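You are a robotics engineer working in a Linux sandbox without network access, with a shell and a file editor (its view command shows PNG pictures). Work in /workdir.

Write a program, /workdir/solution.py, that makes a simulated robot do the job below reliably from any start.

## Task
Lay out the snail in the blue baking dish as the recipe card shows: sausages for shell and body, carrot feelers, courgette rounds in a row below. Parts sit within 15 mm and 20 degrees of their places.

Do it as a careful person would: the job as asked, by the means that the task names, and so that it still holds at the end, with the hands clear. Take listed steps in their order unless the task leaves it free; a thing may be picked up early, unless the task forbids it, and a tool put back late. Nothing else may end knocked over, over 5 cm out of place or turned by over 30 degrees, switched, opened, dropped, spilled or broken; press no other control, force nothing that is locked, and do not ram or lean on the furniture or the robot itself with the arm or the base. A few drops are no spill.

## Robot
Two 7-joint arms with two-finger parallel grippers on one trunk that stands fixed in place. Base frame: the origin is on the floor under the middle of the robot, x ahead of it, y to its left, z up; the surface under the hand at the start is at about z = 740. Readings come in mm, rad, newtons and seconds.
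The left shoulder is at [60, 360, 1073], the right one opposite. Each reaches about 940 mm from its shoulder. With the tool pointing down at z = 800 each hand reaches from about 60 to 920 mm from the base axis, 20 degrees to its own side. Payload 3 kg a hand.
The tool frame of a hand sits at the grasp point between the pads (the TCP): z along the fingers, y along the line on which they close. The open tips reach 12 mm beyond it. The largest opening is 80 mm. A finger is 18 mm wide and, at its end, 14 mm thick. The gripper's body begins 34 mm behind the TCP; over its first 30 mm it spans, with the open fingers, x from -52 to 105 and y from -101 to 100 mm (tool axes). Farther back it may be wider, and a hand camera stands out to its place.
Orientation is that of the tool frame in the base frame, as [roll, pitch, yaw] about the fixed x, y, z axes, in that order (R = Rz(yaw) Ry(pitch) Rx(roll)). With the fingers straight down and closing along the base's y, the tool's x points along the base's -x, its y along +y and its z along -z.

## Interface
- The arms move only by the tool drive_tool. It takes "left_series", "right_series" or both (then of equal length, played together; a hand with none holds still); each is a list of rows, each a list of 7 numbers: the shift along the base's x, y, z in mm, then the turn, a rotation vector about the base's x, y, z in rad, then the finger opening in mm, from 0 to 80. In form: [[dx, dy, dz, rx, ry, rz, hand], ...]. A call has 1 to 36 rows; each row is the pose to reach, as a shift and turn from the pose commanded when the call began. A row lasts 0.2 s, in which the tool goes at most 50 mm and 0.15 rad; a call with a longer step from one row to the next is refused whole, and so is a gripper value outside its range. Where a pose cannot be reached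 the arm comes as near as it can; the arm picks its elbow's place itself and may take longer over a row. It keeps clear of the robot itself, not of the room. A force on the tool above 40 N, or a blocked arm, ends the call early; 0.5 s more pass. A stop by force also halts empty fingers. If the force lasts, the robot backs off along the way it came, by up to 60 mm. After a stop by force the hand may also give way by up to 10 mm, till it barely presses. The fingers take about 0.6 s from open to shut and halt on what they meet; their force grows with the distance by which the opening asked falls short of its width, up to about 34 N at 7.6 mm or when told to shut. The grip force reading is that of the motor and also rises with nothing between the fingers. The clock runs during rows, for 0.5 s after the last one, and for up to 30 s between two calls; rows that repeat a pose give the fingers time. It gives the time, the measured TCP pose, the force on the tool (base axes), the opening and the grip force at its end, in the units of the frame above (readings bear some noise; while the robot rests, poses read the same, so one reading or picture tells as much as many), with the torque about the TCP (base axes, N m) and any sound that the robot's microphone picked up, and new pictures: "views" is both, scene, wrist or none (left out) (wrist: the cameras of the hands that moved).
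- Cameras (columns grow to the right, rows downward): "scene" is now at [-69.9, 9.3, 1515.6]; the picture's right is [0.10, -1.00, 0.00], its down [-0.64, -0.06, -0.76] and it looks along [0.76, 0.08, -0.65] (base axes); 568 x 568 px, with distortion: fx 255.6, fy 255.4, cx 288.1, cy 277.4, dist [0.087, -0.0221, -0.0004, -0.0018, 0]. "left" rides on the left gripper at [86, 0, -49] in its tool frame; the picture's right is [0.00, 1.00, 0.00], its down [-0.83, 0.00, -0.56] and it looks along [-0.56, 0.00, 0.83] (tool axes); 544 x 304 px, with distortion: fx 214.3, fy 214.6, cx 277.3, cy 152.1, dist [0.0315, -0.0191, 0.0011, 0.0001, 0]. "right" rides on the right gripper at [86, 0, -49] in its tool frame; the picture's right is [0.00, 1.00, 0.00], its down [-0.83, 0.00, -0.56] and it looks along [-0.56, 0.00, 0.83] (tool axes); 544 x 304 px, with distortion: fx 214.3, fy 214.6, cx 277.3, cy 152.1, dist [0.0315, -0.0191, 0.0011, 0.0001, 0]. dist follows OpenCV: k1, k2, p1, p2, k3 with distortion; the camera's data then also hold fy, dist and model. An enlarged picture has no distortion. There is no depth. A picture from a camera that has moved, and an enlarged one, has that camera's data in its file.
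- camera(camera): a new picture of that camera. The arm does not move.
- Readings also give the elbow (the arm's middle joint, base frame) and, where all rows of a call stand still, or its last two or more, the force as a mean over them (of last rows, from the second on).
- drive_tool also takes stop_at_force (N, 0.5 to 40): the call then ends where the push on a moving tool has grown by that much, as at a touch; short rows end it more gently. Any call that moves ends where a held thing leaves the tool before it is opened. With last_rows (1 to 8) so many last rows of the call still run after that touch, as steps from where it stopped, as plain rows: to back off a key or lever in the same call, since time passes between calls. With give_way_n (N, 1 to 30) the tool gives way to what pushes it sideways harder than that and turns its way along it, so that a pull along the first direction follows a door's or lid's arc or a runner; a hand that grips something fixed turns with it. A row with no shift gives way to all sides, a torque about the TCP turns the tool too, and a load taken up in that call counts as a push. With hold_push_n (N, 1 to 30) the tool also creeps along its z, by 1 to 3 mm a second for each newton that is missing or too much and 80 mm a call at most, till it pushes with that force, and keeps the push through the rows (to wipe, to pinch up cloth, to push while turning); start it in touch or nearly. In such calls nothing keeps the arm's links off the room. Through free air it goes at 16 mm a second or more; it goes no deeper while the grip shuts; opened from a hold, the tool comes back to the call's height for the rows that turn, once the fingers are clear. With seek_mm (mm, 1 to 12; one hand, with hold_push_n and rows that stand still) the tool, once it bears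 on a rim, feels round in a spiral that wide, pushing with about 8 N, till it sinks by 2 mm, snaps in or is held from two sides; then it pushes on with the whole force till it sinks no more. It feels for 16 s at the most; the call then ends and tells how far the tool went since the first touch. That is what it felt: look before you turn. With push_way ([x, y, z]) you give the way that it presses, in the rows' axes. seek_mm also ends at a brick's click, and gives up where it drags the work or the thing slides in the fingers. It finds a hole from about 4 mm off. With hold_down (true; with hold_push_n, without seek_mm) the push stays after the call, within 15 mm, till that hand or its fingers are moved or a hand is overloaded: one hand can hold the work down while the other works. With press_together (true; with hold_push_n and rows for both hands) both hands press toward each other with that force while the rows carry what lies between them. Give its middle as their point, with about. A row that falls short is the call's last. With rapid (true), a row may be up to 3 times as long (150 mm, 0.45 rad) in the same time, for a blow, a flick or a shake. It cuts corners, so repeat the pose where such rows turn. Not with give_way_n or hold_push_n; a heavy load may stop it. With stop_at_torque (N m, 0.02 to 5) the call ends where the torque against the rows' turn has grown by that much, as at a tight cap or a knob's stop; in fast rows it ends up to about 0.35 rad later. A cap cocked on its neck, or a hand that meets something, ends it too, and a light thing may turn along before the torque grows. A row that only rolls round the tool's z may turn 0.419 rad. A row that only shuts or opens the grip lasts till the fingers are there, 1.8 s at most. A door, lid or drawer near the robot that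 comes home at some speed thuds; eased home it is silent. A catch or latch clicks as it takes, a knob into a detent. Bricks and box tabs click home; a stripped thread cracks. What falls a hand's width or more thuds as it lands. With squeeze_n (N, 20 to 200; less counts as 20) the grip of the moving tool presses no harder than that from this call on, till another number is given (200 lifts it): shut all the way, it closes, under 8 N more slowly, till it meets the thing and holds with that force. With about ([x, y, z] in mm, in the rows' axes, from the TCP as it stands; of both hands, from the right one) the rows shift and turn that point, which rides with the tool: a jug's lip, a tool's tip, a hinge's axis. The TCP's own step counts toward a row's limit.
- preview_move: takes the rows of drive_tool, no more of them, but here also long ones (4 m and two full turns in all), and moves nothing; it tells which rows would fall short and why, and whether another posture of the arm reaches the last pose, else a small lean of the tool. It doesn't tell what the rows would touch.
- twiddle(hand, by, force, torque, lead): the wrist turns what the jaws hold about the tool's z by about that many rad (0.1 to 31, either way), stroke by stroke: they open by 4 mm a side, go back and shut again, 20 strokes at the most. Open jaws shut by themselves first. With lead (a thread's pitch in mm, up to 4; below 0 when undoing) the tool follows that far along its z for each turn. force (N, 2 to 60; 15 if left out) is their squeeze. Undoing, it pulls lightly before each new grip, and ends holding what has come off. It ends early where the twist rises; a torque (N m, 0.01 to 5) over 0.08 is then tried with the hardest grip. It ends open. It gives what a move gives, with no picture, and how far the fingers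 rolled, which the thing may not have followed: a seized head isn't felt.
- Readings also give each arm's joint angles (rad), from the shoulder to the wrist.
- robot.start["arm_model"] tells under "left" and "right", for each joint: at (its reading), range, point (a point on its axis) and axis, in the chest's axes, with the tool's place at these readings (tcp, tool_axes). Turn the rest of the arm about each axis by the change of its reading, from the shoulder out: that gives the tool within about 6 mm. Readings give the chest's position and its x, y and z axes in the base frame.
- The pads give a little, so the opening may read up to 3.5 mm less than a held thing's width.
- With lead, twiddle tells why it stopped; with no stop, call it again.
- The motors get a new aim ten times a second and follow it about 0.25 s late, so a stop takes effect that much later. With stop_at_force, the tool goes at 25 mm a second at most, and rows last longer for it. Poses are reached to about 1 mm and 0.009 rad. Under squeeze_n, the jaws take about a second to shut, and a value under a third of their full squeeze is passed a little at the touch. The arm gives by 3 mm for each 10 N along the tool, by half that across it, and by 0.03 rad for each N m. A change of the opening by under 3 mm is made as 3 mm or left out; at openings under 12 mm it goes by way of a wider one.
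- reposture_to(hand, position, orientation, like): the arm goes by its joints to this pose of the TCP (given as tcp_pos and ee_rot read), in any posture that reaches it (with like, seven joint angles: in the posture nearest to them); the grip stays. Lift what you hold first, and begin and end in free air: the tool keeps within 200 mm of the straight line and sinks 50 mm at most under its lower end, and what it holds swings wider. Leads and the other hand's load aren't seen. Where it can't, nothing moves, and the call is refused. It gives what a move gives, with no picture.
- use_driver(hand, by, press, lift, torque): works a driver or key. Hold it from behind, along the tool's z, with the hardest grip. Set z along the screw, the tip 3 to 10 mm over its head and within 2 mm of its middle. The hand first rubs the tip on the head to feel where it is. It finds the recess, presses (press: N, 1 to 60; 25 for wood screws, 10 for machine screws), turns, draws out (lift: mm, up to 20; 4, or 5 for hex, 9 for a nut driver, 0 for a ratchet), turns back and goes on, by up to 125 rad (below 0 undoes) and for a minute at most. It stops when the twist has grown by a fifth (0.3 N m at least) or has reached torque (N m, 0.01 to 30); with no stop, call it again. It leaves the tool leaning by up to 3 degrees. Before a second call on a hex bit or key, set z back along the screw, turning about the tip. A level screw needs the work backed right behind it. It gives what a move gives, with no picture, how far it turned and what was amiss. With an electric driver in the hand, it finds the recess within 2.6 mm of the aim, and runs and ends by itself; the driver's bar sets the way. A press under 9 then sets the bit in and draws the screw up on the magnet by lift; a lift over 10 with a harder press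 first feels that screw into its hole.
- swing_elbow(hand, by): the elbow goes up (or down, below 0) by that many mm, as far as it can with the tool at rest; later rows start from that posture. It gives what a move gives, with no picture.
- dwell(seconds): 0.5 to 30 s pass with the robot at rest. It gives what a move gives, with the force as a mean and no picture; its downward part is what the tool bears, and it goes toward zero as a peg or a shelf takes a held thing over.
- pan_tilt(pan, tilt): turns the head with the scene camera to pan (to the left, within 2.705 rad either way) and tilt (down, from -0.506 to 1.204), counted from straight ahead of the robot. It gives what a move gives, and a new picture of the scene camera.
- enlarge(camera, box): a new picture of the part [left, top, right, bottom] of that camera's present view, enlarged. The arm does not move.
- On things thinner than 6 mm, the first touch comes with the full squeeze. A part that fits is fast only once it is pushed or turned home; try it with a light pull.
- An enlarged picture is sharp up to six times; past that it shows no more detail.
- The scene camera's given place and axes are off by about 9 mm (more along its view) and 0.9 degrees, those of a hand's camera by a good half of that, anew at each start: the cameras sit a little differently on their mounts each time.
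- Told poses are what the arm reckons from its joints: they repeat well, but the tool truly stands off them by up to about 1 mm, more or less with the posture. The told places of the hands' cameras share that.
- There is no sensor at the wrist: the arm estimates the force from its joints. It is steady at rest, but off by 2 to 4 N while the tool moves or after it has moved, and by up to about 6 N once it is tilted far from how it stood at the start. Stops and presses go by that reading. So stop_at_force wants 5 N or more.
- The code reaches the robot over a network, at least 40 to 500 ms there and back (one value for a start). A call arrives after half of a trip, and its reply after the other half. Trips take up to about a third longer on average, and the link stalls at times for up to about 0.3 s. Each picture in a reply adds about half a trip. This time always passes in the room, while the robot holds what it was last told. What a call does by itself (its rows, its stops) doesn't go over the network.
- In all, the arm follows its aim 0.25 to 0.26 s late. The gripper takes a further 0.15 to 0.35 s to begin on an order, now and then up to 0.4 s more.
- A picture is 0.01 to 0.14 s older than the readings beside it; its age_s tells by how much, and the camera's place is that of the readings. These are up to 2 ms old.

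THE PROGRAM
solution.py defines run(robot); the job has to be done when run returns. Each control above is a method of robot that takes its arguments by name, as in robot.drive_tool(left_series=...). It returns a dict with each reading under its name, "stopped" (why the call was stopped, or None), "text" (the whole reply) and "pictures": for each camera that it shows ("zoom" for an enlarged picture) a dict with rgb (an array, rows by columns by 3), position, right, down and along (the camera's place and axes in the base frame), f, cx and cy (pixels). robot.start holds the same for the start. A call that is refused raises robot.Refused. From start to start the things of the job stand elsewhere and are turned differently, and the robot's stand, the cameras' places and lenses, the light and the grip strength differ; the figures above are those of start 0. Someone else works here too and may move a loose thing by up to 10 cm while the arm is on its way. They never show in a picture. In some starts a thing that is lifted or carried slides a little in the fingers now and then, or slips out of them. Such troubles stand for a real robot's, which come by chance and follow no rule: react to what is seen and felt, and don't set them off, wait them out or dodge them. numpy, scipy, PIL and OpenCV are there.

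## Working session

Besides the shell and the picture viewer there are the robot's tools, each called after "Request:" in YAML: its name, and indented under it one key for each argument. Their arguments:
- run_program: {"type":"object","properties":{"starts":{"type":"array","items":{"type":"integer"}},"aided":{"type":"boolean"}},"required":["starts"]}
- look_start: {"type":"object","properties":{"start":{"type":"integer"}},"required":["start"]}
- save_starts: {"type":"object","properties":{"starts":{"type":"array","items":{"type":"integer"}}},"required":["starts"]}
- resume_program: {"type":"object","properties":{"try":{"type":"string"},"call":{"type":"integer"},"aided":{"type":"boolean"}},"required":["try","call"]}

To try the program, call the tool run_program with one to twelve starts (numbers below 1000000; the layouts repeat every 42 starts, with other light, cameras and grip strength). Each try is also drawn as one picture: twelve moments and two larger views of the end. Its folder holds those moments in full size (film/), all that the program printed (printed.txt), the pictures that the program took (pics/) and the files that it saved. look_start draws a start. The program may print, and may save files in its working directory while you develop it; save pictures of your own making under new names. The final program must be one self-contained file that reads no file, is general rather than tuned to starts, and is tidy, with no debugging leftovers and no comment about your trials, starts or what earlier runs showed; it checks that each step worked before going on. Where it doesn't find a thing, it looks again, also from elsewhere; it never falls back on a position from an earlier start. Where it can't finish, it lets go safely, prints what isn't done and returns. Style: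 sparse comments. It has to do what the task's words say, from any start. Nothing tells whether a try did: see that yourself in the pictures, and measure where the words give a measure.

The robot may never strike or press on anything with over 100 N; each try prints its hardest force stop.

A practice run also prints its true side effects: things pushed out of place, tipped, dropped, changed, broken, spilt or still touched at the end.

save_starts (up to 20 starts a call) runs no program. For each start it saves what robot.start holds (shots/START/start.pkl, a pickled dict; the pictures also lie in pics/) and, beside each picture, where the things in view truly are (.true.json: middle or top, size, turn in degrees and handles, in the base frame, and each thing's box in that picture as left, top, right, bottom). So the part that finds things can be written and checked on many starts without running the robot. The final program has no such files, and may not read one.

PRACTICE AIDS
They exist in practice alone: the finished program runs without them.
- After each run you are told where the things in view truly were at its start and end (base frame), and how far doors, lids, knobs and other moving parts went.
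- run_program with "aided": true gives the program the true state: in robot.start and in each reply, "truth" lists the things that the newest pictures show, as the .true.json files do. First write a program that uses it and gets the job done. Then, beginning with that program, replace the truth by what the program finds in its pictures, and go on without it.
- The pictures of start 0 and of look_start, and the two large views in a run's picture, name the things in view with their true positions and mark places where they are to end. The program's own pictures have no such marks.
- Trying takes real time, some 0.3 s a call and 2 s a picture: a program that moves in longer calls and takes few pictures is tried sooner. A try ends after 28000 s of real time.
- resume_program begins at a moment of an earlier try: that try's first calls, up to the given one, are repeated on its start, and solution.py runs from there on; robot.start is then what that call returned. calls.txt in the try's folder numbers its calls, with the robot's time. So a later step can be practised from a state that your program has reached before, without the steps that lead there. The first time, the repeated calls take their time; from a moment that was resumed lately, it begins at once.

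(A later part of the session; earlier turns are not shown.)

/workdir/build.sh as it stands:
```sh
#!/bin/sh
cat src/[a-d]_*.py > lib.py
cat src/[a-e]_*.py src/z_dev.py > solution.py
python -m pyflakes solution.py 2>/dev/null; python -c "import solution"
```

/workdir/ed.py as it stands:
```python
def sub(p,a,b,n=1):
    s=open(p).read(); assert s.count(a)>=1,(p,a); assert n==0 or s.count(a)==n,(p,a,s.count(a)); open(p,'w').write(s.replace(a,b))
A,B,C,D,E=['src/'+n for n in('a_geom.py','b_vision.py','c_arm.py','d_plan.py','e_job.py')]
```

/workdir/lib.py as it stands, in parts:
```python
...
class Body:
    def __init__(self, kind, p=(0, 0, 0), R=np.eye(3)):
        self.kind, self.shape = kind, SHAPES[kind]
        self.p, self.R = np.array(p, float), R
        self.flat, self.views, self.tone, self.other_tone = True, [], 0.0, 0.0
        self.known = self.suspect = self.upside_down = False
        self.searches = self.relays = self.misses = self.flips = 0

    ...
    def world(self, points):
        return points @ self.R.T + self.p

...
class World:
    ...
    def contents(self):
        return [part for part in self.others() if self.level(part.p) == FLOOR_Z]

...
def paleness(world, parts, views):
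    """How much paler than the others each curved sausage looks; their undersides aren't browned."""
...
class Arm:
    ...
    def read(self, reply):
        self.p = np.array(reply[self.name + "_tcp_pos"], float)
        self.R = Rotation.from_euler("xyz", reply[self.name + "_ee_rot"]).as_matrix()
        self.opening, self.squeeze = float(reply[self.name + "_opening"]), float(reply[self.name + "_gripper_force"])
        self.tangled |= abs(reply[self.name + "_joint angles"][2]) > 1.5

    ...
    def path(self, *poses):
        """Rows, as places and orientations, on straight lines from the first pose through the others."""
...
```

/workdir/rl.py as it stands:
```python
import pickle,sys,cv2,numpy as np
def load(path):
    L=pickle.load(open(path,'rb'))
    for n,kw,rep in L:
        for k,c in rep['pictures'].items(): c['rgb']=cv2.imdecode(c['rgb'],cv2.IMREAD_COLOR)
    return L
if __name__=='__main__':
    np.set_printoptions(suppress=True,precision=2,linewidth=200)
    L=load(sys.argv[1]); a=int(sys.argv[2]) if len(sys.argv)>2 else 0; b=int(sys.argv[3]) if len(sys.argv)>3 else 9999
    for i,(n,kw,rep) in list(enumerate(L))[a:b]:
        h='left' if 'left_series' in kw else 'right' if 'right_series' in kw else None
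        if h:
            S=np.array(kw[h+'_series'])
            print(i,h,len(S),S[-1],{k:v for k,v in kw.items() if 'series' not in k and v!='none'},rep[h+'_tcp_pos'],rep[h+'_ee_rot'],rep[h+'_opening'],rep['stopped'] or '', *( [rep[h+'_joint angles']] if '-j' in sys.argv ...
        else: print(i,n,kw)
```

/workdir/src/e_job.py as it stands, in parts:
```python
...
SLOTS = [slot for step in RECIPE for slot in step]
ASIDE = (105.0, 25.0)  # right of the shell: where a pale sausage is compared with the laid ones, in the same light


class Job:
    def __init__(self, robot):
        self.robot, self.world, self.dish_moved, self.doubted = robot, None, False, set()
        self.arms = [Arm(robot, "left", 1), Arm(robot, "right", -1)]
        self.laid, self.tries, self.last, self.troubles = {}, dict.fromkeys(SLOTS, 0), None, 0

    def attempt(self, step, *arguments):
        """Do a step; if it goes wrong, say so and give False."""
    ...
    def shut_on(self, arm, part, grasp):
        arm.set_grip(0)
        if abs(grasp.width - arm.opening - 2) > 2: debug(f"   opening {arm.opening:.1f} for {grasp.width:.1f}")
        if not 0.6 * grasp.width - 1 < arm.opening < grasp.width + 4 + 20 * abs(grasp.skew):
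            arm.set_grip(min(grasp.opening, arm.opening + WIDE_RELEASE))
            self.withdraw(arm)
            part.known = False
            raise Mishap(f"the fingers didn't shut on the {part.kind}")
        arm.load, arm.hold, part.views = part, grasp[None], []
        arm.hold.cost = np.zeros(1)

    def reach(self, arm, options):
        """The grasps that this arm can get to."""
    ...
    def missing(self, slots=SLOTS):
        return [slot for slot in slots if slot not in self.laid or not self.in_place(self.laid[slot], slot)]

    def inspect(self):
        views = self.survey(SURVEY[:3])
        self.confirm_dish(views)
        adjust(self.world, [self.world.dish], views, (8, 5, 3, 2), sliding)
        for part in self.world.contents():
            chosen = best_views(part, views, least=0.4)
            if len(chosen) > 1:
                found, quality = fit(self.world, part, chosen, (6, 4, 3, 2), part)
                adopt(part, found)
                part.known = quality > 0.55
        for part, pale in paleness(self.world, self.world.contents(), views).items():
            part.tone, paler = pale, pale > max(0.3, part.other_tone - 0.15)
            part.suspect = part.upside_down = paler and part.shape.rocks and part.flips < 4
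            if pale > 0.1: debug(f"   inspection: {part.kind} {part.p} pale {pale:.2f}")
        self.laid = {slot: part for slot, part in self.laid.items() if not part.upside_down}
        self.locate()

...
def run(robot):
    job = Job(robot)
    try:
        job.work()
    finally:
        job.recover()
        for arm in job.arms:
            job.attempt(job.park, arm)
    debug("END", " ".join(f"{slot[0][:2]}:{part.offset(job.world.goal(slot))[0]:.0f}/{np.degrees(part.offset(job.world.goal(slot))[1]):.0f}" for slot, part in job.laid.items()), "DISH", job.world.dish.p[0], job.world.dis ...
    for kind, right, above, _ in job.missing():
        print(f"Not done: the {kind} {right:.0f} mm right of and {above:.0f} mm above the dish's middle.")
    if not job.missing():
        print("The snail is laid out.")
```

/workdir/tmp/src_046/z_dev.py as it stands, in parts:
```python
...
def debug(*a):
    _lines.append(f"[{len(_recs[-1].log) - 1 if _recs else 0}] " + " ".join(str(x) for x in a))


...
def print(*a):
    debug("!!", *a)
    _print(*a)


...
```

```bash
cd /workdir; export OMP_NUM_THREADS=1; python - <<'E'
import pickle,glob,os,numpy as np,re
rows=[]
for f in sorted(glob.glob('runs/0[2-4]*_*/log.pkl')):
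    d=os.path.dirname(f)
    try: txt=open(d+'/debug.txt').read()
    except: continue
    if 'takeover' not in txt: continue
    L=pickle.load(open(f,'rb'))
    s=[]
    for l in L:
        r=l[2]
        if isinstance(r,dict) and r.get('left_gripper_force',0)>8 and r.get('right_gripper_force',0)>8 and min(r['left_opening'],r['right_opening'])>5: s.append(r['left_gripper_force']+r['right_gripper_force'])
    g=[max(l[2]['left_gripper_force'],l[2]['right_gripper_force']) for l in L if isinstance(l[2],dict) and 'left_gripper_force' in l[2]]
    g=[x for x in g if x>12]
    if s: print(d[5:],'n',len(s),'sum max %.1f'%max(s),'single %.1f'%np.median(g))
    del L
E
ls runs | tail -70 | tr '\n' ' '; cat src/z_dev.py | head -60
```

```text
030_start0 n 1 sum max 36.7 single 18.7
031_start0 n 2 sum max 39.3 single 18.6
031_start1 n 4 sum max 37.1 single 17.5
031_start4 n 4 sum max 40.9 single 18.7
031_start8 n 4 sum max 34.8 single 16.6
040_start1 n 9 sum max 36.4 single 17.5
040_start136 n 9 sum max 37.1 single 15.8
040_start145 n 8 sum max 41.5 single 18.0
040_start169 n 9 sum max 39.6 single 18.4
040_start178 n 9 sum max 39.1 single 16.7
040_start184 n 9 sum max 35.4 single 17.0
040_start4 n 9 sum max 40.7 single 18.6
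040_start8 n 9 sum max 37.8 single 16.3
045_start62 n 1 sum max 35.3 single 18.3
045_start65 n 1 sum max 36.0 single 17.8
045_start68 n 2 sum max 35.1 single 18.4
045_start72 n 2 sum max 40.2 single 16.6
045_start73 n 1 sum max 38.4 single 18.1
045_start86 n 1 sum max 35.0 single 17.5
046_start114 n 1 sum max 35.6 single 17.5
046_start115 n 1 sum max 44.3 single 22.0
046_start72 n 1 sum max 35.0 single 16.8
047_start128 n 1 sum max 37.7 single 19.1
048_start146 n 1 sum max 36.8 single 18.1
048_start149 n 1 sum max 33.3 single 19.3
048_start152 n 2 sum max 44.5 single 22.0
028_start28 028_start29 028_start30 028_start31 030_start0 031_start0 031_start1 031_start4 031_start8 032_start1 033_start1 034_start1 035_start1 036_start1 036_start4 037_start1 038_start1 039_start1 040_start1 040_start136 040_start145 040_start169 040_start178 040_start184 040_start4 040_start8 041_start184 042_start184 043_start184 044_start184 045_start62 045_start65 045_start68 045_start72 045_start73 045_start86 046_start114 046_start115 046_start47 046_start53 046_start56 046_start57 046_start58 046_start59 046_start61 046_start63 046_start64 046_start72 047_start126 047_start127 047_start128 047_start129 047_start130 047_start132 047_start133 047_start134 047_start135 047_start138 047_start139 047_start144 048_start146 048_start149 048_start150 048_start151 048_start152 048_start153 048_start154 048_start155 048_start168 048_start216 

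# ---- dev recorder
import pickle as _pk, time as _time, traceback as _tb
np.set_printoptions(suppress=True, precision=1, linewidth=200)
_lines, _recs = [], []


def debug(*a):
    _lines.append(f"[{len(_recs[-1].log) - 1 if _recs else 0}] " + " ".join(str(x) for x in a))


_print = print


def print(*a):
    debug("!!", *a)
    _print(*a)


class _Rec:
    def __init__(s, robot):
        s.r, s.start, s.Refused, s.log = robot, robot.start, robot.Refused, []
        s.keep("start", {}, robot.start)

    def keep(s, name, kw, rep):
        rep = dict(rep)
        rep["pictures"] = {k: dict(c, rgb=cv2.imencode(".png", c["rgb"])[1]) for k, c in (rep.get("pictures") or {}).items()}
        s.log.append((name, kw, rep))

    def __getattr__(s, name):
        def call(**kw):
            rep = getattr(s.r, name)(**kw)
            s.keep(name, kw, rep)
            return rep
        return call


_run = run


def run(robot):
    rec = _Rec(robot)
    _recs.append(rec)
    del _lines[:]
    t0, c0 = _time.time(), _time.process_time()
    try:
        _run(rec)
    except Exception:
        print(_tb.format_exc())
    finally:
        debug(f"real {_time.time() - t0:.0f} s, cpu {_time.process_time() - c0:.0f} s")
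        _pk.dump(rec.log, open("log.pkl", "wb"))
        open("debug.txt", "w").write("\n".join(_lines) + "\n")
```

```bash
cd /workdir; export OMP_NUM_THREADS=1; cp -r src tmp/src_048; python rl.py runs/048_start152/log.pkl 112 119 | cut -c1-170;  python rl.py runs/048_start152/log.pkl 207 214 | cut -c1-170; cat > solution.py <<'E'
def run(robot):
    def grip(w, **k):
        r = robot.drive_tool(right_series=[[0, 0, 0, 0, 0, 0, w]], views="none", **k)
        return r
    for w in (22, 20.5, 19.7, 19.2, 18.7, 18.2, 17.7):
        r = grip(w, squeeze_n=20)
        r2 = robot.dwell(seconds=0.5)
        print(w, r["right_opening"], r["right_gripper_force"], r2["right_opening"], r2["right_gripper_force"], r2["right_ft_force"], r2["left_opening"], r2["right_tcp_pos"])
        if r2["right_gripper_force"] > 6:
            break
        grip(27, squeeze_n=20)
E
```

```text
112 right 1 [ 0.04  0.14 -0.06  0.   -0.    0.    0.  ] {'squeeze_n': 20} [741.9, -30.0, 773.3] [-3.14, -0.002, -1.581] 46.1 
113 right 4 [-0.05 -0.01 49.88  0.    0.    0.    0.  ] {'views': 'wrist'} [741.2, -29.5, 822.7] [3.142, -0.002, -1.581] 46.1 
114 right 16 [-141.58   29.87  102.16    1.57   -0.01    0.01    0.  ] {} [600.5, -0.2, 925.4] [-2.07, 1.571, -0.503] 46.1 
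115 left 18 [  29.8  -478.79  -90.93   -1.56    0.19   -0.2    34.35] {} [619.4, 80.8, 918.8] [-1.573, 0.002, 2.896] 34.6 
116 left 4 [-17.12 -67.73   0.1   -0.     0.    -0.    34.35] {'stop_at_force': 8} [602.5, 13.2, 919.1] [-1.573, 0.002, 2.896] 34.6 
117 left 1 [-0.01  0.05  0.02 -0.    0.   -0.    0.  ] {'squeeze_n': 20} [602.4, 13.2, 919.9] [-1.574, 0.011, 2.896] 22.7 
118 right 1 [-0.15  0.06 -0.12 -0.   -0.    0.   59.7 ] {'squeeze_n': 20} [600.0, -0.4, 924.7] [-1.524, 1.568, 0.043] 60.1 
207 left 1 [0.09 0.02 0.03 0.   0.   0.   0.  ] {'squeeze_n': 20} [725.0, -13.0, 772.9] [3.14, 0.005, 1.85] 15.8 
208 left 4 [ 0.09 -0.01 50.    0.    0.    0.    0.  ] {'views': 'wrist'} [725.5, -12.5, 823.0] [-3.142, 0.0, 1.852] 15.8 
209 left 18 [-125.36   12.88  102.07   -1.56   -0.22   -0.22    0.  ] {} [599.6, -0.5, 925.8] [-0.487, 1.571, -2.054] 15.8 
210 right 21 [ 36.1  475.82 -38.04   1.53  -0.42   0.42  30.5 ] {} [625.7, -84.2, 971.4] [1.569, 0.536, 3.14] 30.2 
211 right 4 [-0.15 70.    0.19 -0.   -0.    0.   30.5 ] {'stop_at_force': 8} [625.5, -14.1, 972.1] [1.571, 0.536, -3.135] 30.2 
212 right 1 [ 0.1  -0.03 -0.03  0.   -0.   -0.    0.  ] {'squeeze_n': 20} [626.7, -14.1, 974.1] [1.567, 0.546, -3.136] 16.2 
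213 left 1 [ 0.12  0.15 -0.24 -0.    0.   -0.   27.5 ] {'squeeze_n': 20} [599.6, -0.2, 924.7] [-1.824, 1.571, 2.884] 28.1 
```

Request:
resume_program:
  try: "048_start152"
  call: 211

```text
start 152: the program ran to its end; ended at 718 s after 21 calls; force stops 0; side effects: snail curl0 broken; snail curl2 broken; snail curl2 is still touched; picture: runs/049_start152/film.png
truly, at the start (base frame, mm): tight curled sausage middle [512.0, 358.0, 749.0], turned 126.0 degrees; horseshoe sausage middle [790.0, 325.0, 761.0], turned 0.0 degrees; short curved sausage middle [508.0, 162.0, 749.0], turned 149.0 degrees; short curved sausage middle [760.0, 437.0, 761.0], turned 151.0 degrees; long curved sausage middle [899.0, 426.0, 755.0], turned -91.0 degrees; long curved sausage middle [586.0, 469.0, 761.0], turned -27.0 degrees; straight sausage middle [570.0, -300.0, 761.0], turned 26.0 degrees; straight sausage middle [823.0, -343.0, 761.0], turned 131.0 degrees; carrot stick middle [897.0, -226.0, 756.0], turned 141.0 degrees; carrot stick middle [850.0, -252.0, 758.0], turned -90.0 degrees; courgette round middle [780.0, -163.0, 759.0], turned -60.0 degrees; courgette round middle [785.0, -247.0, 759.0], turned -40.0 degrees; courgette round middle [713.0, -158.0, 759.0], turned -110.0 degrees; courgette round middle [746.0, -373.0, 754.0], turned 37.0 degrees; courgette round middle [491.0, -180.0, 747.0], turned 156.0 degrees; courgette round middle [680.0, -358.0, 759.0], turned -48.0 degrees
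truly, at the end (base frame, mm): tight curled sausage middle [754.0, 93.0, 767.0], turned -173.0 degrees; horseshoe sausage middle [738.0, 134.0, 767.0], turned 0.0 degrees; short curved sausage middle [609.0, -6.0, 953.0], turned -1.0 degrees; short curved sausage middle [792.0, 71.0, 767.0], turned -134.0 degrees; long curved sausage middle [688.0, 161.0, 767.0], turned 46.0 degrees; long curved sausage middle [787.0, 159.0, 767.0], turned -46.0 degrees; straight sausage middle [570.0, -300.0, 761.0], turned 26.0 degrees; straight sausage middle [823.0, -343.0, 761.0], turned 131.0 degrees; carrot stick middle [898.0, -226.0, 756.0], turned 141.0 degrees; carrot stick middle [850.0, -252.0, 758.0], turned -90.0 degrees; courgette round middle [626.0, 19.0, 765.0], turned 49.0 degrees; courgette round middle [626.0, 120.0, 765.0], turned 40.0 degrees; courgette round middle [624.0, -80.0, 765.0], turned 1.0 degrees; courgette round middle [628.0, 218.0, 765.0], turned 103.0 degrees; courgette round middle [623.0, 71.0, 765.0], turned 128.0 degrees; courgette round middle [627.0, 169.0, 765.0], turned -104.0 degrees
22 23.0 1.2 23.0 1.5 [-1.3, 3.9, 2.1] 15.8 [626.1, -14.2, 973.1]
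20.5 20.9 1.8 20.9 2.0 [-2.6, 1.9, 3.1] 15.8 [625.7, -13.8, 973.2]
19.7 20.9 1.9 20.9 1.7 [-3.5, 2.8, 2.8] 15.8 [625.4, -13.9, 973.1]
19.2 19.8 1.0 19.8 1.1 [-3.5, 2.5, 0.7] 15.8 [624.9, -14.0, 974.1]
18.7 19.1 0.1 19.1 1.1 [-2.7, 2.2, 1.8] 15.8 [624.7, -13.8, 974.5]
18.2 19.1 1.9 19.1 1.8 [-3.5, 2.7, 4.2] 15.8 [624.6, -13.7, 974.3]
17.7 18.4 2.5 18.4 3.1 [-2.9, 2.5, 3.0] 15.8 [625.2, -13.4, 975.0]
```

```bash
cd /workdir; cat > solution.py <<'E'
def run(robot):
    robot.dwell(seconds=0.5)
E
export OMP_NUM_THREADS=1; python rl.py runs/048_start152/log.pkl 189 197 | cut -c1-170; python rl.py runs/048_start152/log.pkl 204 208 | cut -c1-170;python rl.py runs/048_start152/log.pkl 95 102 | cut -c1-170
```

```text
189 right 25 [ -90.1   729.11 -205.04    0.      0.     -0.37   33.5 ] {'views': 'wrist'} [499.9, 169.0, 804.5] [-3.142, 0.0, 2.768] 33.1 
190 right 3 [  0.09   0.03 -49.88  -0.     0.     0.    33.5 ] {'stop_at_force': 8} [499.5, 169.2, 754.8] [-3.142, 0.0, 2.768] 33.1 
191 right 1 [ 0.12 -0.03  0.03 -0.    0.    0.    0.  ] {'squeeze_n': 20} [499.5, 169.2, 754.9] [-3.142, 0.0, 2.768] 16.9 
192 right 24 [ 202.35 -173.63   67.26   -0.     -0.      2.37    0.  ] {} [702.3, -4.2, 822.8] [-3.135, -0.004, -1.147] 16.6 
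193 right 6 [ 45.91 -39.54   0.55  -0.     0.     0.54   0.  ] {'views': 'wrist'} [747.7, -43.8, 822.5] [3.141, 0.002, -0.611] 16.6 
194 right 3 [  0.11  -0.05 -50.88  -0.    -0.     0.     0.  ] {'stop_at_force': 6} [748.6, -43.4, 772.8] [3.141, 0.002, -0.611] 16.6 
195 right 1 [-0.16 -0.17 -0.27 -0.   -0.    0.   23.5 ] {'squeeze_n': 20} [748.2, -43.5, 771.8] [3.141, 0.002, -0.611] 23.4 
196 right 4 [-0.04 -0.14 72.03 -0.   -0.    0.   23.5 ] {'views': 'wrist'} [748.3, -44.6, 844.0] [3.141, 0.002, -0.611] 23.4 
204 left 15 [39.82 69.9   0.1   0.   -0.   -1.48 23.51] {'views': 'wrist'} [689.3, 197.6, 1000.3] [3.14, 0.0, 1.587] 23.8 
205 left 10 [  36.41 -210.74 -177.18   -0.      0.      0.26   33.5 ] {'views': 'wrist'} [725.4, -13.4, 823.1] [3.136, -0.005, 1.85] 33.8 
206 left 4 [ -0.32   0.04 -50.06  -0.     0.     0.    33.5 ] {'stop_at_force': 8} [725.0, -13.1, 772.8] [3.14, 0.005, 1.85] 33.8 
207 left 1 [0.09 0.02 0.03 0.   0.   0.   0.  ] {'squeeze_n': 20} [725.0, -13.0, 772.9] [3.14, 0.005, 1.85] 15.8 
95 left 12 [-220.2   207.1   -39.5     0.06    0.11   -0.97   37.35] {'views': 'wrist'} [516.0, 353.5, 804.5] [3.141, -0.122, 2.192] 37.4 
96 left 3 [ -3.76   4.87 -49.63  -0.     0.    -0.    37.35] {'stop_at_force': 8} [512.1, 357.9, 754.2] [3.141, -0.122, 2.192] 37.4 
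97 left 1 [ 0.01 -0.01  0.2  -0.    0.   -0.    0.  ] {'squeeze_n': 20} [512.0, 357.9, 754.5] [3.141, -0.122, 2.192] 21.6 
98 left 25 [ 230.63 -395.26   68.11    0.      0.     -2.19    0.  ] {'views': 'wrist'} [742.9, -37.9, 822.6] [-3.142, -0.126, 0.004] 21.6 
99 left 3 [ -0.05   0.15 -50.92   0.     0.    -0.     0.  ] {'stop_at_force': 6} [741.8, -37.0, 772.6] [-3.141, -0.125, -0.003] 21.6 stopped in row 3 (left hand): the fo
100 left 1 [ 0.    0.    0.   -0.    0.    0.   27.35] {'squeeze_n': 20} [741.8, -37.0, 772.5] [-3.141, -0.125, -0.003] 27.7 
101 left 4 [-3.99 -0.01 71.78 -0.    0.    0.   27.35] {'views': 'wrist'} [737.8, -37.0, 844.1] [-3.141, -0.125, -0.003] 27.7 
```

Request:
resume_program:
  try: "048_start152"
  call: 210

```text
start 152: the program ran to its end; ended at 688 s after 1 calls; force stops 0; side effects: snail curl0 broken; snail curl2 is still touched; picture: runs/050_start152/film.png
truly, at the start (base frame, mm): tight curled sausage middle [512.0, 358.0, 749.0], turned 126.0 degrees; horseshoe sausage middle [790.0, 325.0, 761.0], turned 0.0 degrees; short curved sausage middle [508.0, 162.0, 749.0], turned 149.0 degrees; short curved sausage middle [760.0, 437.0, 761.0], turned 151.0 degrees; long curved sausage middle [899.0, 426.0, 755.0], turned -91.0 degrees; long curved sausage middle [586.0, 469.0, 761.0], turned -27.0 degrees; straight sausage middle [570.0, -300.0, 761.0], turned 26.0 degrees; straight sausage middle [823.0, -343.0, 761.0], turned 131.0 degrees; carrot stick middle [897.0, -226.0, 756.0], turned 141.0 degrees; carrot stick middle [850.0, -252.0, 758.0], turned -90.0 degrees; courgette round middle [780.0, -163.0, 759.0], turned -60.0 degrees; courgette round middle [785.0, -247.0, 759.0], turned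 -40.0 degrees; courgette round middle [713.0, -158.0, 759.0], turned -110.0 degrees; courgette round middle [746.0, -373.0, 754.0], turned 37.0 degrees; courgette round middle [491.0, -180.0, 747.0], turned 156.0 degrees; courgette round middle [680.0, -358.0, 759.0], turned -48.0 degrees
truly, at the end (base frame, mm): tight curled sausage middle [754.0, 93.0, 767.0], turned -173.0 degrees; horseshoe sausage middle [738.0, 134.0, 767.0], turned 0.0 degrees; short curved sausage middle [609.0, -6.0, 953.0], turned -1.0 degrees; short curved sausage middle [792.0, 71.0, 767.0], turned -134.0 degrees; long curved sausage middle [688.0, 161.0, 767.0], turned 46.0 degrees; long curved sausage middle [787.0, 159.0, 767.0], turned -46.0 degrees; straight sausage middle [570.0, -300.0, 761.0], turned 26.0 degrees; straight sausage middle [823.0, -343.0, 761.0], turned 131.0 degrees; carrot stick middle [898.0, -226.0, 756.0], turned 141.0 degrees; carrot stick middle [850.0, -252.0, 758.0], turned -90.0 degrees; courgette round middle [626.0, 19.0, 765.0], turned 49.0 degrees; courgette round middle [626.0, 120.0, 765.0], turned 40.0 degrees; courgette round middle [624.0, -80.0, 765.0], turned 1.0 degrees; courgette round middle [628.0, 218.0, 765.0], turned 103.0 degrees; courgette round middle [623.0, 71.0, 765.0], turned 128.0 degrees; courgette round middle [627.0, 169.0, 765.0], turned -104.0 degrees
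```

Request:
resume_program:
  try: "048_start152"
  call: 116

```text
start 152: the program ran to its end; ended at 388 s after 1 calls; force stops 0; side effects: snail curl0 is still touched; picture: runs/051_start152/film.png
truly, at the start (base frame, mm): tight curled sausage middle [512.0, 358.0, 749.0], turned 126.0 degrees; horseshoe sausage middle [790.0, 325.0, 761.0], turned 0.0 degrees; short curved sausage middle [508.0, 162.0, 749.0], turned 149.0 degrees; short curved sausage middle [760.0, 437.0, 761.0], turned 151.0 degrees; long curved sausage middle [899.0, 426.0, 755.0], turned -91.0 degrees; long curved sausage middle [586.0, 469.0, 761.0], turned -27.0 degrees; straight sausage middle [570.0, -300.0, 761.0], turned 26.0 degrees; straight sausage middle [823.0, -343.0, 761.0], turned 131.0 degrees; carrot stick middle [897.0, -226.0, 756.0], turned 141.0 degrees; carrot stick middle [850.0, -252.0, 758.0], turned -90.0 degrees; courgette round middle [780.0, -163.0, 759.0], turned -60.0 degrees; courgette round middle [785.0, -247.0, 759.0], turned -40.0 degrees; courgette round middle [713.0, -158.0, 759.0], turned -110.0 degrees; courgette round middle [746.0, -373.0, 754.0], turned 37.0 degrees; courgette round middle [491.0, -180.0, 747.0], turned 156.0 degrees; courgette round middle [680.0, -358.0, 759.0], turned -48.0 degrees
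truly, at the end (base frame, mm): tight curled sausage middle [600.0, 6.0, 920.0], turned 0.0 degrees; horseshoe sausage middle [738.0, 134.0, 767.0], turned 0.0 degrees; short curved sausage middle [508.0, 162.0, 749.0], turned 149.0 degrees; short curved sausage middle [760.0, 437.0, 761.0], turned 151.0 degrees; long curved sausage middle [899.0, 426.0, 755.0], turned -91.0 degrees; long curved sausage middle [586.0, 469.0, 761.0], turned -27.0 degrees; straight sausage middle [570.0, -300.0, 761.0], turned 26.0 degrees; straight sausage middle [823.0, -343.0, 761.0], turned 131.0 degrees; carrot stick middle [897.0, -226.0, 756.0], turned 141.0 degrees; carrot stick middle [850.0, -252.0, 758.0], turned -90.0 degrees; courgette round middle [626.0, 19.0, 765.0], turned 49.0 degrees; courgette round middle [626.0, 120.0, 765.0], turned 40.0 degrees; courgette round middle [624.0, -80.0, 765.0], turned 1.0 degrees; courgette round middle [628.0, 218.0, 765.0], turned 103.0 degrees; courgette round middle [623.0, 71.0, 765.0], turned 128.0 degrees; courgette round middle [627.0, 169.0, 765.0], turned -104.0 degrees
```

Request:
resume_program:
  try: "048_start152"
  call: 136

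```text
start 152: the program ran to its end; ended at 449 s after 1 calls; force stops 0; side effects: snail curl0 broken; picture: runs/052_start152/film.png
truly, at the start (base frame, mm): tight curled sausage middle [512.0, 358.0, 749.0], turned 126.0 degrees; horseshoe sausage middle [790.0, 325.0, 761.0], turned 0.0 degrees; short curved sausage middle [508.0, 162.0, 749.0], turned 149.0 degrees; short curved sausage middle [760.0, 437.0, 761.0], turned 151.0 degrees; long curved sausage middle [899.0, 426.0, 755.0], turned -91.0 degrees; long curved sausage middle [586.0, 469.0, 761.0], turned -27.0 degrees; straight sausage middle [570.0, -300.0, 761.0], turned 26.0 degrees; straight sausage middle [823.0, -343.0, 761.0], turned 131.0 degrees; carrot stick middle [897.0, -226.0, 756.0], turned 141.0 degrees; carrot stick middle [850.0, -252.0, 758.0], turned -90.0 degrees; courgette round middle [780.0, -163.0, 759.0], turned -60.0 degrees; courgette round middle [785.0, -247.0, 759.0], turned -40.0 degrees; courgette round middle [713.0, -158.0, 759.0], turned -110.0 degrees; courgette round middle [746.0, -373.0, 754.0], turned 37.0 degrees; courgette round middle [491.0, -180.0, 747.0], turned 156.0 degrees; courgette round middle [680.0, -358.0, 759.0], turned -48.0 degrees
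truly, at the end (base frame, mm): tight curled sausage middle [745.0, -36.0, 767.0], turned -176.0 degrees; horseshoe sausage middle [738.0, 134.0, 767.0], turned 0.0 degrees; short curved sausage middle [508.0, 162.0, 749.0], turned 149.0 degrees; short curved sausage middle [760.0, 437.0, 761.0], turned 151.0 degrees; long curved sausage middle [899.0, 426.0, 755.0], turned -91.0 degrees; long curved sausage middle [586.0, 469.0, 761.0], turned -27.0 degrees; straight sausage middle [570.0, -300.0, 761.0], turned 26.0 degrees; straight sausage middle [823.0, -343.0, 761.0], turned 131.0 degrees; carrot stick middle [897.0, -226.0, 756.0], turned 141.0 degrees; carrot stick middle [850.0, -252.0, 758.0], turned -90.0 degrees; courgette round middle [626.0, 19.0, 765.0], turned 49.0 degrees; courgette round middle [626.0, 120.0, 765.0], turned 40.0 degrees; courgette round middle [624.0, -80.0, 765.0], turned 1.0 degrees; courgette round middle [628.0, 218.0, 765.0], turned 103.0 degrees; courgette round middle [623.0, 71.0, 765.0], turned 128.0 degrees; courgette round middle [627.0, 169.0, 765.0], turned -104.0 degrees
```

```bash
cd /workdir; cat > solution.py <<'E'
def run(robot):
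    def grip(w, **k):
        r = robot.drive_tool(left_series=[[0, 0, 0, 0, 0, 0, w]], views="none", **k)
        r2 = robot.dwell(seconds=0.5)
        print(w, "|", r["left_opening"], r["left_gripper_force"], "|", r2["left_opening"], r2["left_gripper_force"])
        return r2
    for w in (18.5, 17.7, 17, 16.3, 15.6, 15, 14):
        r = grip(w, squeeze_n=20)
        robot.drive_tool(left_series=[[0, 0, 0, 0, 0, 0, 27]], views="none", squeeze_n=20)
    for w in (16.3, 17, 17.7, 18.8):
        grip(0, squeeze_n=20)
        grip(w, squeeze_n=20)
E
export OMP_NUM_THREADS=1; python - <<'E'
import pickle,glob,os,numpy as np
out={}
for f in sorted(glob.glob('runs/0[0-4]*_*/log.pkl')):
    s=int(f.split('start')[1].split('/')[0])
    if s in out: continue
    try: L=pickle.load(open(f,'rb'))
    except Exception: continue
    g=[max(l[2]['left_gripper_force'],l[2]['right_gripper_force']) for l in L if isinstance(l[2],dict) and 'left_gripper_force' in l[2]]
    g=[x for x in g if x>12]
    if len(g)>20: out[s]=round(float(np.median(g)),1)
print(len(out),sorted((v,k) for k,v in out.items()))
E
```

```text
Traceback (most recent call last):
  File "<stdin>", line 8, in <module>
IndexError: tuple index out of range
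```

Request:
resume_program:
  try: "048_start152"
  call: 206

```text
start 152: the program ran to its end; ended at 721 s after 37 calls; force stops 0; side effects: snail curl0 broken; snail curl2 broken; snail curl2 is still touched; picture: runs/053_start152/film.png
truly, at the start (base frame, mm): tight curled sausage middle [512.0, 358.0, 749.0], turned 126.0 degrees; horseshoe sausage middle [790.0, 325.0, 761.0], turned 0.0 degrees; short curved sausage middle [508.0, 162.0, 749.0], turned 149.0 degrees; short curved sausage middle [760.0, 437.0, 761.0], turned 151.0 degrees; long curved sausage middle [899.0, 426.0, 755.0], turned -91.0 degrees; long curved sausage middle [586.0, 469.0, 761.0], turned -27.0 degrees; straight sausage middle [570.0, -300.0, 761.0], turned 26.0 degrees; straight sausage middle [823.0, -343.0, 761.0], turned 131.0 degrees; carrot stick middle [897.0, -226.0, 756.0], turned 141.0 degrees; carrot stick middle [850.0, -252.0, 758.0], turned -90.0 degrees; courgette round middle [780.0, -163.0, 759.0], turned -60.0 degrees; courgette round middle [785.0, -247.0, 759.0], turned -40.0 degrees; courgette round middle [713.0, -158.0, 759.0], turned -110.0 degrees; courgette round middle [746.0, -373.0, 754.0], turned 37.0 degrees; courgette round middle [491.0, -180.0, 747.0], turned 156.0 degrees; courgette round middle [680.0, -358.0, 759.0], turned -48.0 degrees
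truly, at the end (base frame, mm): tight curled sausage middle [754.0, 93.0, 767.0], turned -173.0 degrees; horseshoe sausage middle [738.0, 134.0, 767.0], turned 0.0 degrees; short curved sausage middle [742.0, -38.0, 767.0], turned -49.0 degrees; short curved sausage middle [792.0, 71.0, 767.0], turned -134.0 degrees; long curved sausage middle [688.0, 161.0, 767.0], turned 46.0 degrees; long curved sausage middle [787.0, 159.0, 767.0], turned -46.0 degrees; straight sausage middle [570.0, -300.0, 761.0], turned 26.0 degrees; straight sausage middle [823.0, -343.0, 761.0], turned 131.0 degrees; carrot stick middle [898.0, -225.0, 756.0], turned 141.0 degrees; carrot stick middle [850.0, -252.0, 758.0], turned -90.0 degrees; courgette round middle [626.0, 19.0, 765.0], turned 49.0 degrees; courgette round middle [626.0, 120.0, 765.0], turned 40.0 degrees; courgette round middle [624.0, -80.0, 765.0], turned 1.0 degrees; courgette round middle [628.0, 218.0, 765.0], turned 103.0 degrees; courgette round middle [623.0, 71.0, 765.0], turned 128.0 degrees; courgette round middle [627.0, 169.0, 765.0], turned -104.0 degrees
18.5 | 18.7 0.2 | 18.7 0.1
17.7 | 18.4 1.2 | 18.4 1.0
17 | 16.2 22.2 | 15.8 22.6
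16.3 | 16.6 21.8 | 15.5 21.9
15.6 | 16.9 2.9 | 16.9 2.6
15 | 16.9 4.7 | 16.9 4.1
14 | 16.6 8.1 | 16.6 7.3
0 | 15.1 22.0 | 15.1 21.5
16.3 | 17.3 2.5 | 17.3 2.7
0 | 15.5 19.2 | 15.5 19.3
17 | 17.3 1.7 | 17.3 1.8
0 | 15.1 22.3 | 15.1 22.0
17.7 | 18.4 0.1 | 18.4 0.0
0 | 15.1 22.1 | 15.1 22.1
18.8 | 18.4 0.1 | 18.4 0.1
```

```bash
cd /workdir; cat > solution.py <<'E'
def run(robot):
    for _ in range(2):
        r = robot.dwell(seconds=30)
        print(r["left_opening"], r["left_gripper_force"])
E
export OMP_NUM_THREADS=1; python - <<'E'
import pickle,glob,os,numpy as np
out={}
for f in sorted(glob.glob('runs/0[0-4]*_*/log.pkl')):
    s=int(f.split('start')[1].split('/')[0])
    if s in out: continue
    try:
        L=pickle.load(open(f,'rb'))
        g=[max(l[2]['left_gripper_force'],l[2]['right_gripper_force']) for l in L if isinstance(l[2],dict) and 'left_gripper_force' in l[2]]
    except Exception: continue
    g=[x for x in g if x>12]
    if len(g)>20: out[s]=round(float(np.median(g)),1)
print(len(out),' '.join(f'{v}({k})' for v,k in sorted((v,k) for k,v in out.items())))
E
```

```text
95 15.6(97) 15.9(154) 16.2(8) 16.2(24) 16.2(48) 16.2(135) 16.2(136) 16.3(132) 16.4(54) 16.6(31) 16.6(72) 16.6(139) 16.7(46) 16.7(57) 16.7(61) 16.7(178) 16.9(2) 16.9(10) 16.9(12) 16.9(20) 16.9(30) 16.9(47) 16.9(49) 16.9(174) 17.0(63) 17.1(7) 17.1(42) 17.1(144) 17.1(184) 17.3(44) 17.3(129) 17.4(168) 17.5(22) 17.5(86) 17.5(114) 17.5(180) 17.6(1) 17.6(5) 17.6(21) 17.6(55) 17.6(138) 17.7(16) 17.7(127) 17.8(65) 17.9(17) 17.9(27) 17.9(43) 17.9(91) 17.9(145) 18.0(13) 18.0(15) 18.0(19) 18.0(51) 18.0(58) 18.0(150) 18.0(151) 18.1(3) 18.1(11) 18.1(14) 18.1(25) 18.1(28) 18.1(52) 18.1(56) 18.1(73) 18.1(146) 18.2(0) 18.2(18) 18.2(50) 18.2(130) 18.2(133) 18.3(53) 18.3(62) 18.3(153) 18.3(216) 18.4(4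) 18.4(26) 18.4(59) 18.4(68) 18.5(96) 18.5(155) 18.7(169) 18.8(126) 18.9(23) 19.1(60) 19.1(128) 19.2(9) 19.3(29) 19.3(149) 20.0(45) 20.7(6) 20.9(134) 21.8(64) 21.9(182) 22.0(115) 22.0(152)
```

Request:
resume_program:
  try: "048_start152"
  call: 210

```text
start 152: the program ran to its end; ended at 749 s after 2 calls; force stops 0; side effects: snail curl0 broken; snail curl2 is still touched; picture: runs/054_start152/film.png
truly, at the start (base frame, mm): tight curled sausage middle [512.0, 358.0, 749.0], turned 126.0 degrees; horseshoe sausage middle [790.0, 325.0, 761.0], turned 0.0 degrees; short curved sausage middle [508.0, 162.0, 749.0], turned 149.0 degrees; short curved sausage middle [760.0, 437.0, 761.0], turned 151.0 degrees; long curved sausage middle [899.0, 426.0, 755.0], turned -91.0 degrees; long curved sausage middle [586.0, 469.0, 761.0], turned -27.0 degrees; straight sausage middle [570.0, -300.0, 761.0], turned 26.0 degrees; straight sausage middle [823.0, -343.0, 761.0], turned 131.0 degrees; carrot stick middle [897.0, -226.0, 756.0], turned 141.0 degrees; carrot stick middle [850.0, -252.0, 758.0], turned -90.0 degrees; courgette round middle [780.0, -163.0, 759.0], turned -60.0 degrees; courgette round middle [785.0, -247.0, 759.0], turned -40.0 degrees; courgette round middle [713.0, -158.0, 759.0], turned -110.0 degrees; courgette round middle [746.0, -373.0, 754.0], turned 37.0 degrees; courgette round middle [491.0, -180.0, 747.0], turned 156.0 degrees; courgette round middle [680.0, -358.0, 759.0], turned -48.0 degrees
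truly, at the end (base frame, mm): tight curled sausage middle [754.0, 93.0, 767.0], turned -173.0 degrees; horseshoe sausage middle [738.0, 134.0, 767.0], turned 0.0 degrees; short curved sausage middle [609.0, -6.0, 953.0], turned -1.0 degrees; short curved sausage middle [792.0, 71.0, 767.0], turned -134.0 degrees; long curved sausage middle [688.0, 161.0, 767.0], turned 46.0 degrees; long curved sausage middle [787.0, 159.0, 767.0], turned -46.0 degrees; straight sausage middle [570.0, -300.0, 761.0], turned 26.0 degrees; courgette round middle [626.0, 19.0, 765.0], turned 49.0 degrees; courgette round middle [626.0, 120.0, 765.0], turned 40.0 degrees; courgette round middle [624.0, -80.0, 765.0], turned 1.0 degrees; courgette round middle [628.0, 218.0, 765.0], turned 103.0 degrees; courgette round middle [623.0, 71.0, 765.0], turned 128.0 degrees; courgette round middle [627.0, 169.0, 765.0], turned -104.0 degrees; courgette round middle [626.0, -32.0, 765.0], turned 165.0 degrees; blue baking dish middle [720.0, 70.0, 772.0], turned -90.0 degrees; white prep board middle [720.0, 70.0, 746.0], turned -90.0 degrees
15.8 22.3
15.8 22.1
```

```bash
cd /workdir; export OMP_NUM_THREADS=1; python - <<'E'
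from ed import *
sub(A,"self.known = self.suspect = self.upside_down = False","self.known = self.suspect = self.pale = self.upside_down = False")
sub(E,'''in the same light
''','''in the same light
GENTLE_GRIP = 20.3  # N; under a harder grip, the push of a second hand would crush a sausage
''')
sub(E,'''dict.fromkeys(SLOTS, 0), None, 0
''','''dict.fromkeys(SLOTS, 0), None, 0
        self.squeezes = []
''')
sub(E,'''        arm.hold.cost = np.zeros(1)
''','''        arm.hold.cost = np.zeros(1)
        self.squeezes.append(arm.squeeze)
''')
sub(E,'''        for part, pale in paleness(self.world, self.world.contents(), views).items():
            part.tone, paler = pale, pale > max(0.3, part.other_tone - 0.15)
            part.suspect = part.upside_down = paler and part.shape.rocks and part.flips < 4
            if pale > 0.1: debug(f"   inspection: {part.kind} {part.p} pale {pale:.2f}")
''','''        gentle = np.median(self.squeezes or 0) < GENTLE_GRIP
        for part, tone in paleness(self.world, self.world.contents(), views).items():
            part.tone, part.pale = tone, tone > max(0.3, part.other_tone - 0.15)
            part.suspect = part.upside_down = part.pale and gentle and part.shape.rocks and part.flips < 4
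            if tone > 0.1: debug(f"   inspection: {part.kind} {part.p} pale {tone:.2f} grip {np.median(self.squeezes):.1f}")
''')
sub(E,'''    if not job.missing():
        print("The snail''','''    for part in job.laid.values():
        if part.pale:
            print(f"Not done: the {part.kind} sausage still has its pale side up.")
    if not job.missing():
        print("The snail''')
E
./build.sh; python - <<'E'
import rl,numpy as np
for d in ('048_start152','046_start115','048_start149','047_start134','047_start128'):
    L=rl.load(f'runs/{d}/log.pkl'); s={'left':[],'right':[]}
    for n,kw,r in L:
        for a in s:
            se=kw.get(a+'_series')
            if se and len(se)==1 and se[0][6]==0 and kw.get('squeeze_n'): s[a].append(r[a+'_gripper_force'])
    print(d,{a:np.round(v,1).tolist() for a,v in s.items()})
E
grep -h "inspection: [a-z]* \[" runs/04[678]_*/debug.txt | awk '{print $3, $NF}' | sort | uniq -c | sort -k2,2 -k3,3n | tr '\n' ';'
```

```text
048_start152 {'left': [21.6, 22.4, 22.5, 21.9, 22.3, 22.4, 22.1, 22.2, 22.2, 22.1, 22.0], 'right': [22.1, 22.2, 21.6, 22.1, 22.0, 22.0, 21.5, 19.1, 22.3, 22.3, 22.2, 22.1, 21.9, 21.5]}
046_start115 {'left': [21.5, 22.1, 22.4, 21.9, 22.0, 21.9, 22.2, 21.8, 21.8, 22.0, 21.6], 'right': [21.6, 21.4, 22.1, 21.6, 22.8, 21.6, 22.7, 21.9, 22.2, 21.7, 22.2, 21.8, 21.7]}
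048_start149 {'left': [20.7, 19.7, 16.9, 15.0, 13.0, 14.7, 19.4, 19.0, 20.0], 'right': [16.1, 20.8, 11.6, 11.9, 20.3, 17.1, 11.4, 20.0, 6.3, 17.3, 19.3, 16.8, 20.6, 18.9, 19.0]}
047_start134 {'left': [21.0, 21.0, 21.5, 19.9, 20.9, 21.3, 20.8, 21.1, 20.9, 21.5], 'right': [20.6, 21.0, 20.2, 20.6, 20.5, 21.4, 20.8, 21.4, 21.6, 20.9]}
047_start128 {'left': [20.3, 14.8, 20.5, 11.8, 19.7, 16.3, 19.7], 'right': [20.1, 19.8, 12.1, 10.6, 14.2, 20.2, 11.2, 12.3, 14.4, 16.7, 17.1, 13.3, 17.3, 17.1]}
      1 long 0.12;      1 long 0.13;      1 long 0.14;      1 long 0.20;      1 long 0.49;      5 short 0.10;      2 short 0.11;      1 short 0.12;      2 short 0.13;      2 short 0.14;      1 short 0.17;      1 short 0.30;      1 short 0.33;      1 short 0.37;      1 short 0.50;      1 short 0.51;      1 short 0.69;      1 short 0.71;      1 short 0.72;      1 tight 0.10;      1 tight 0.23;      1 tight 0.51;      1 tight 0.63;
```

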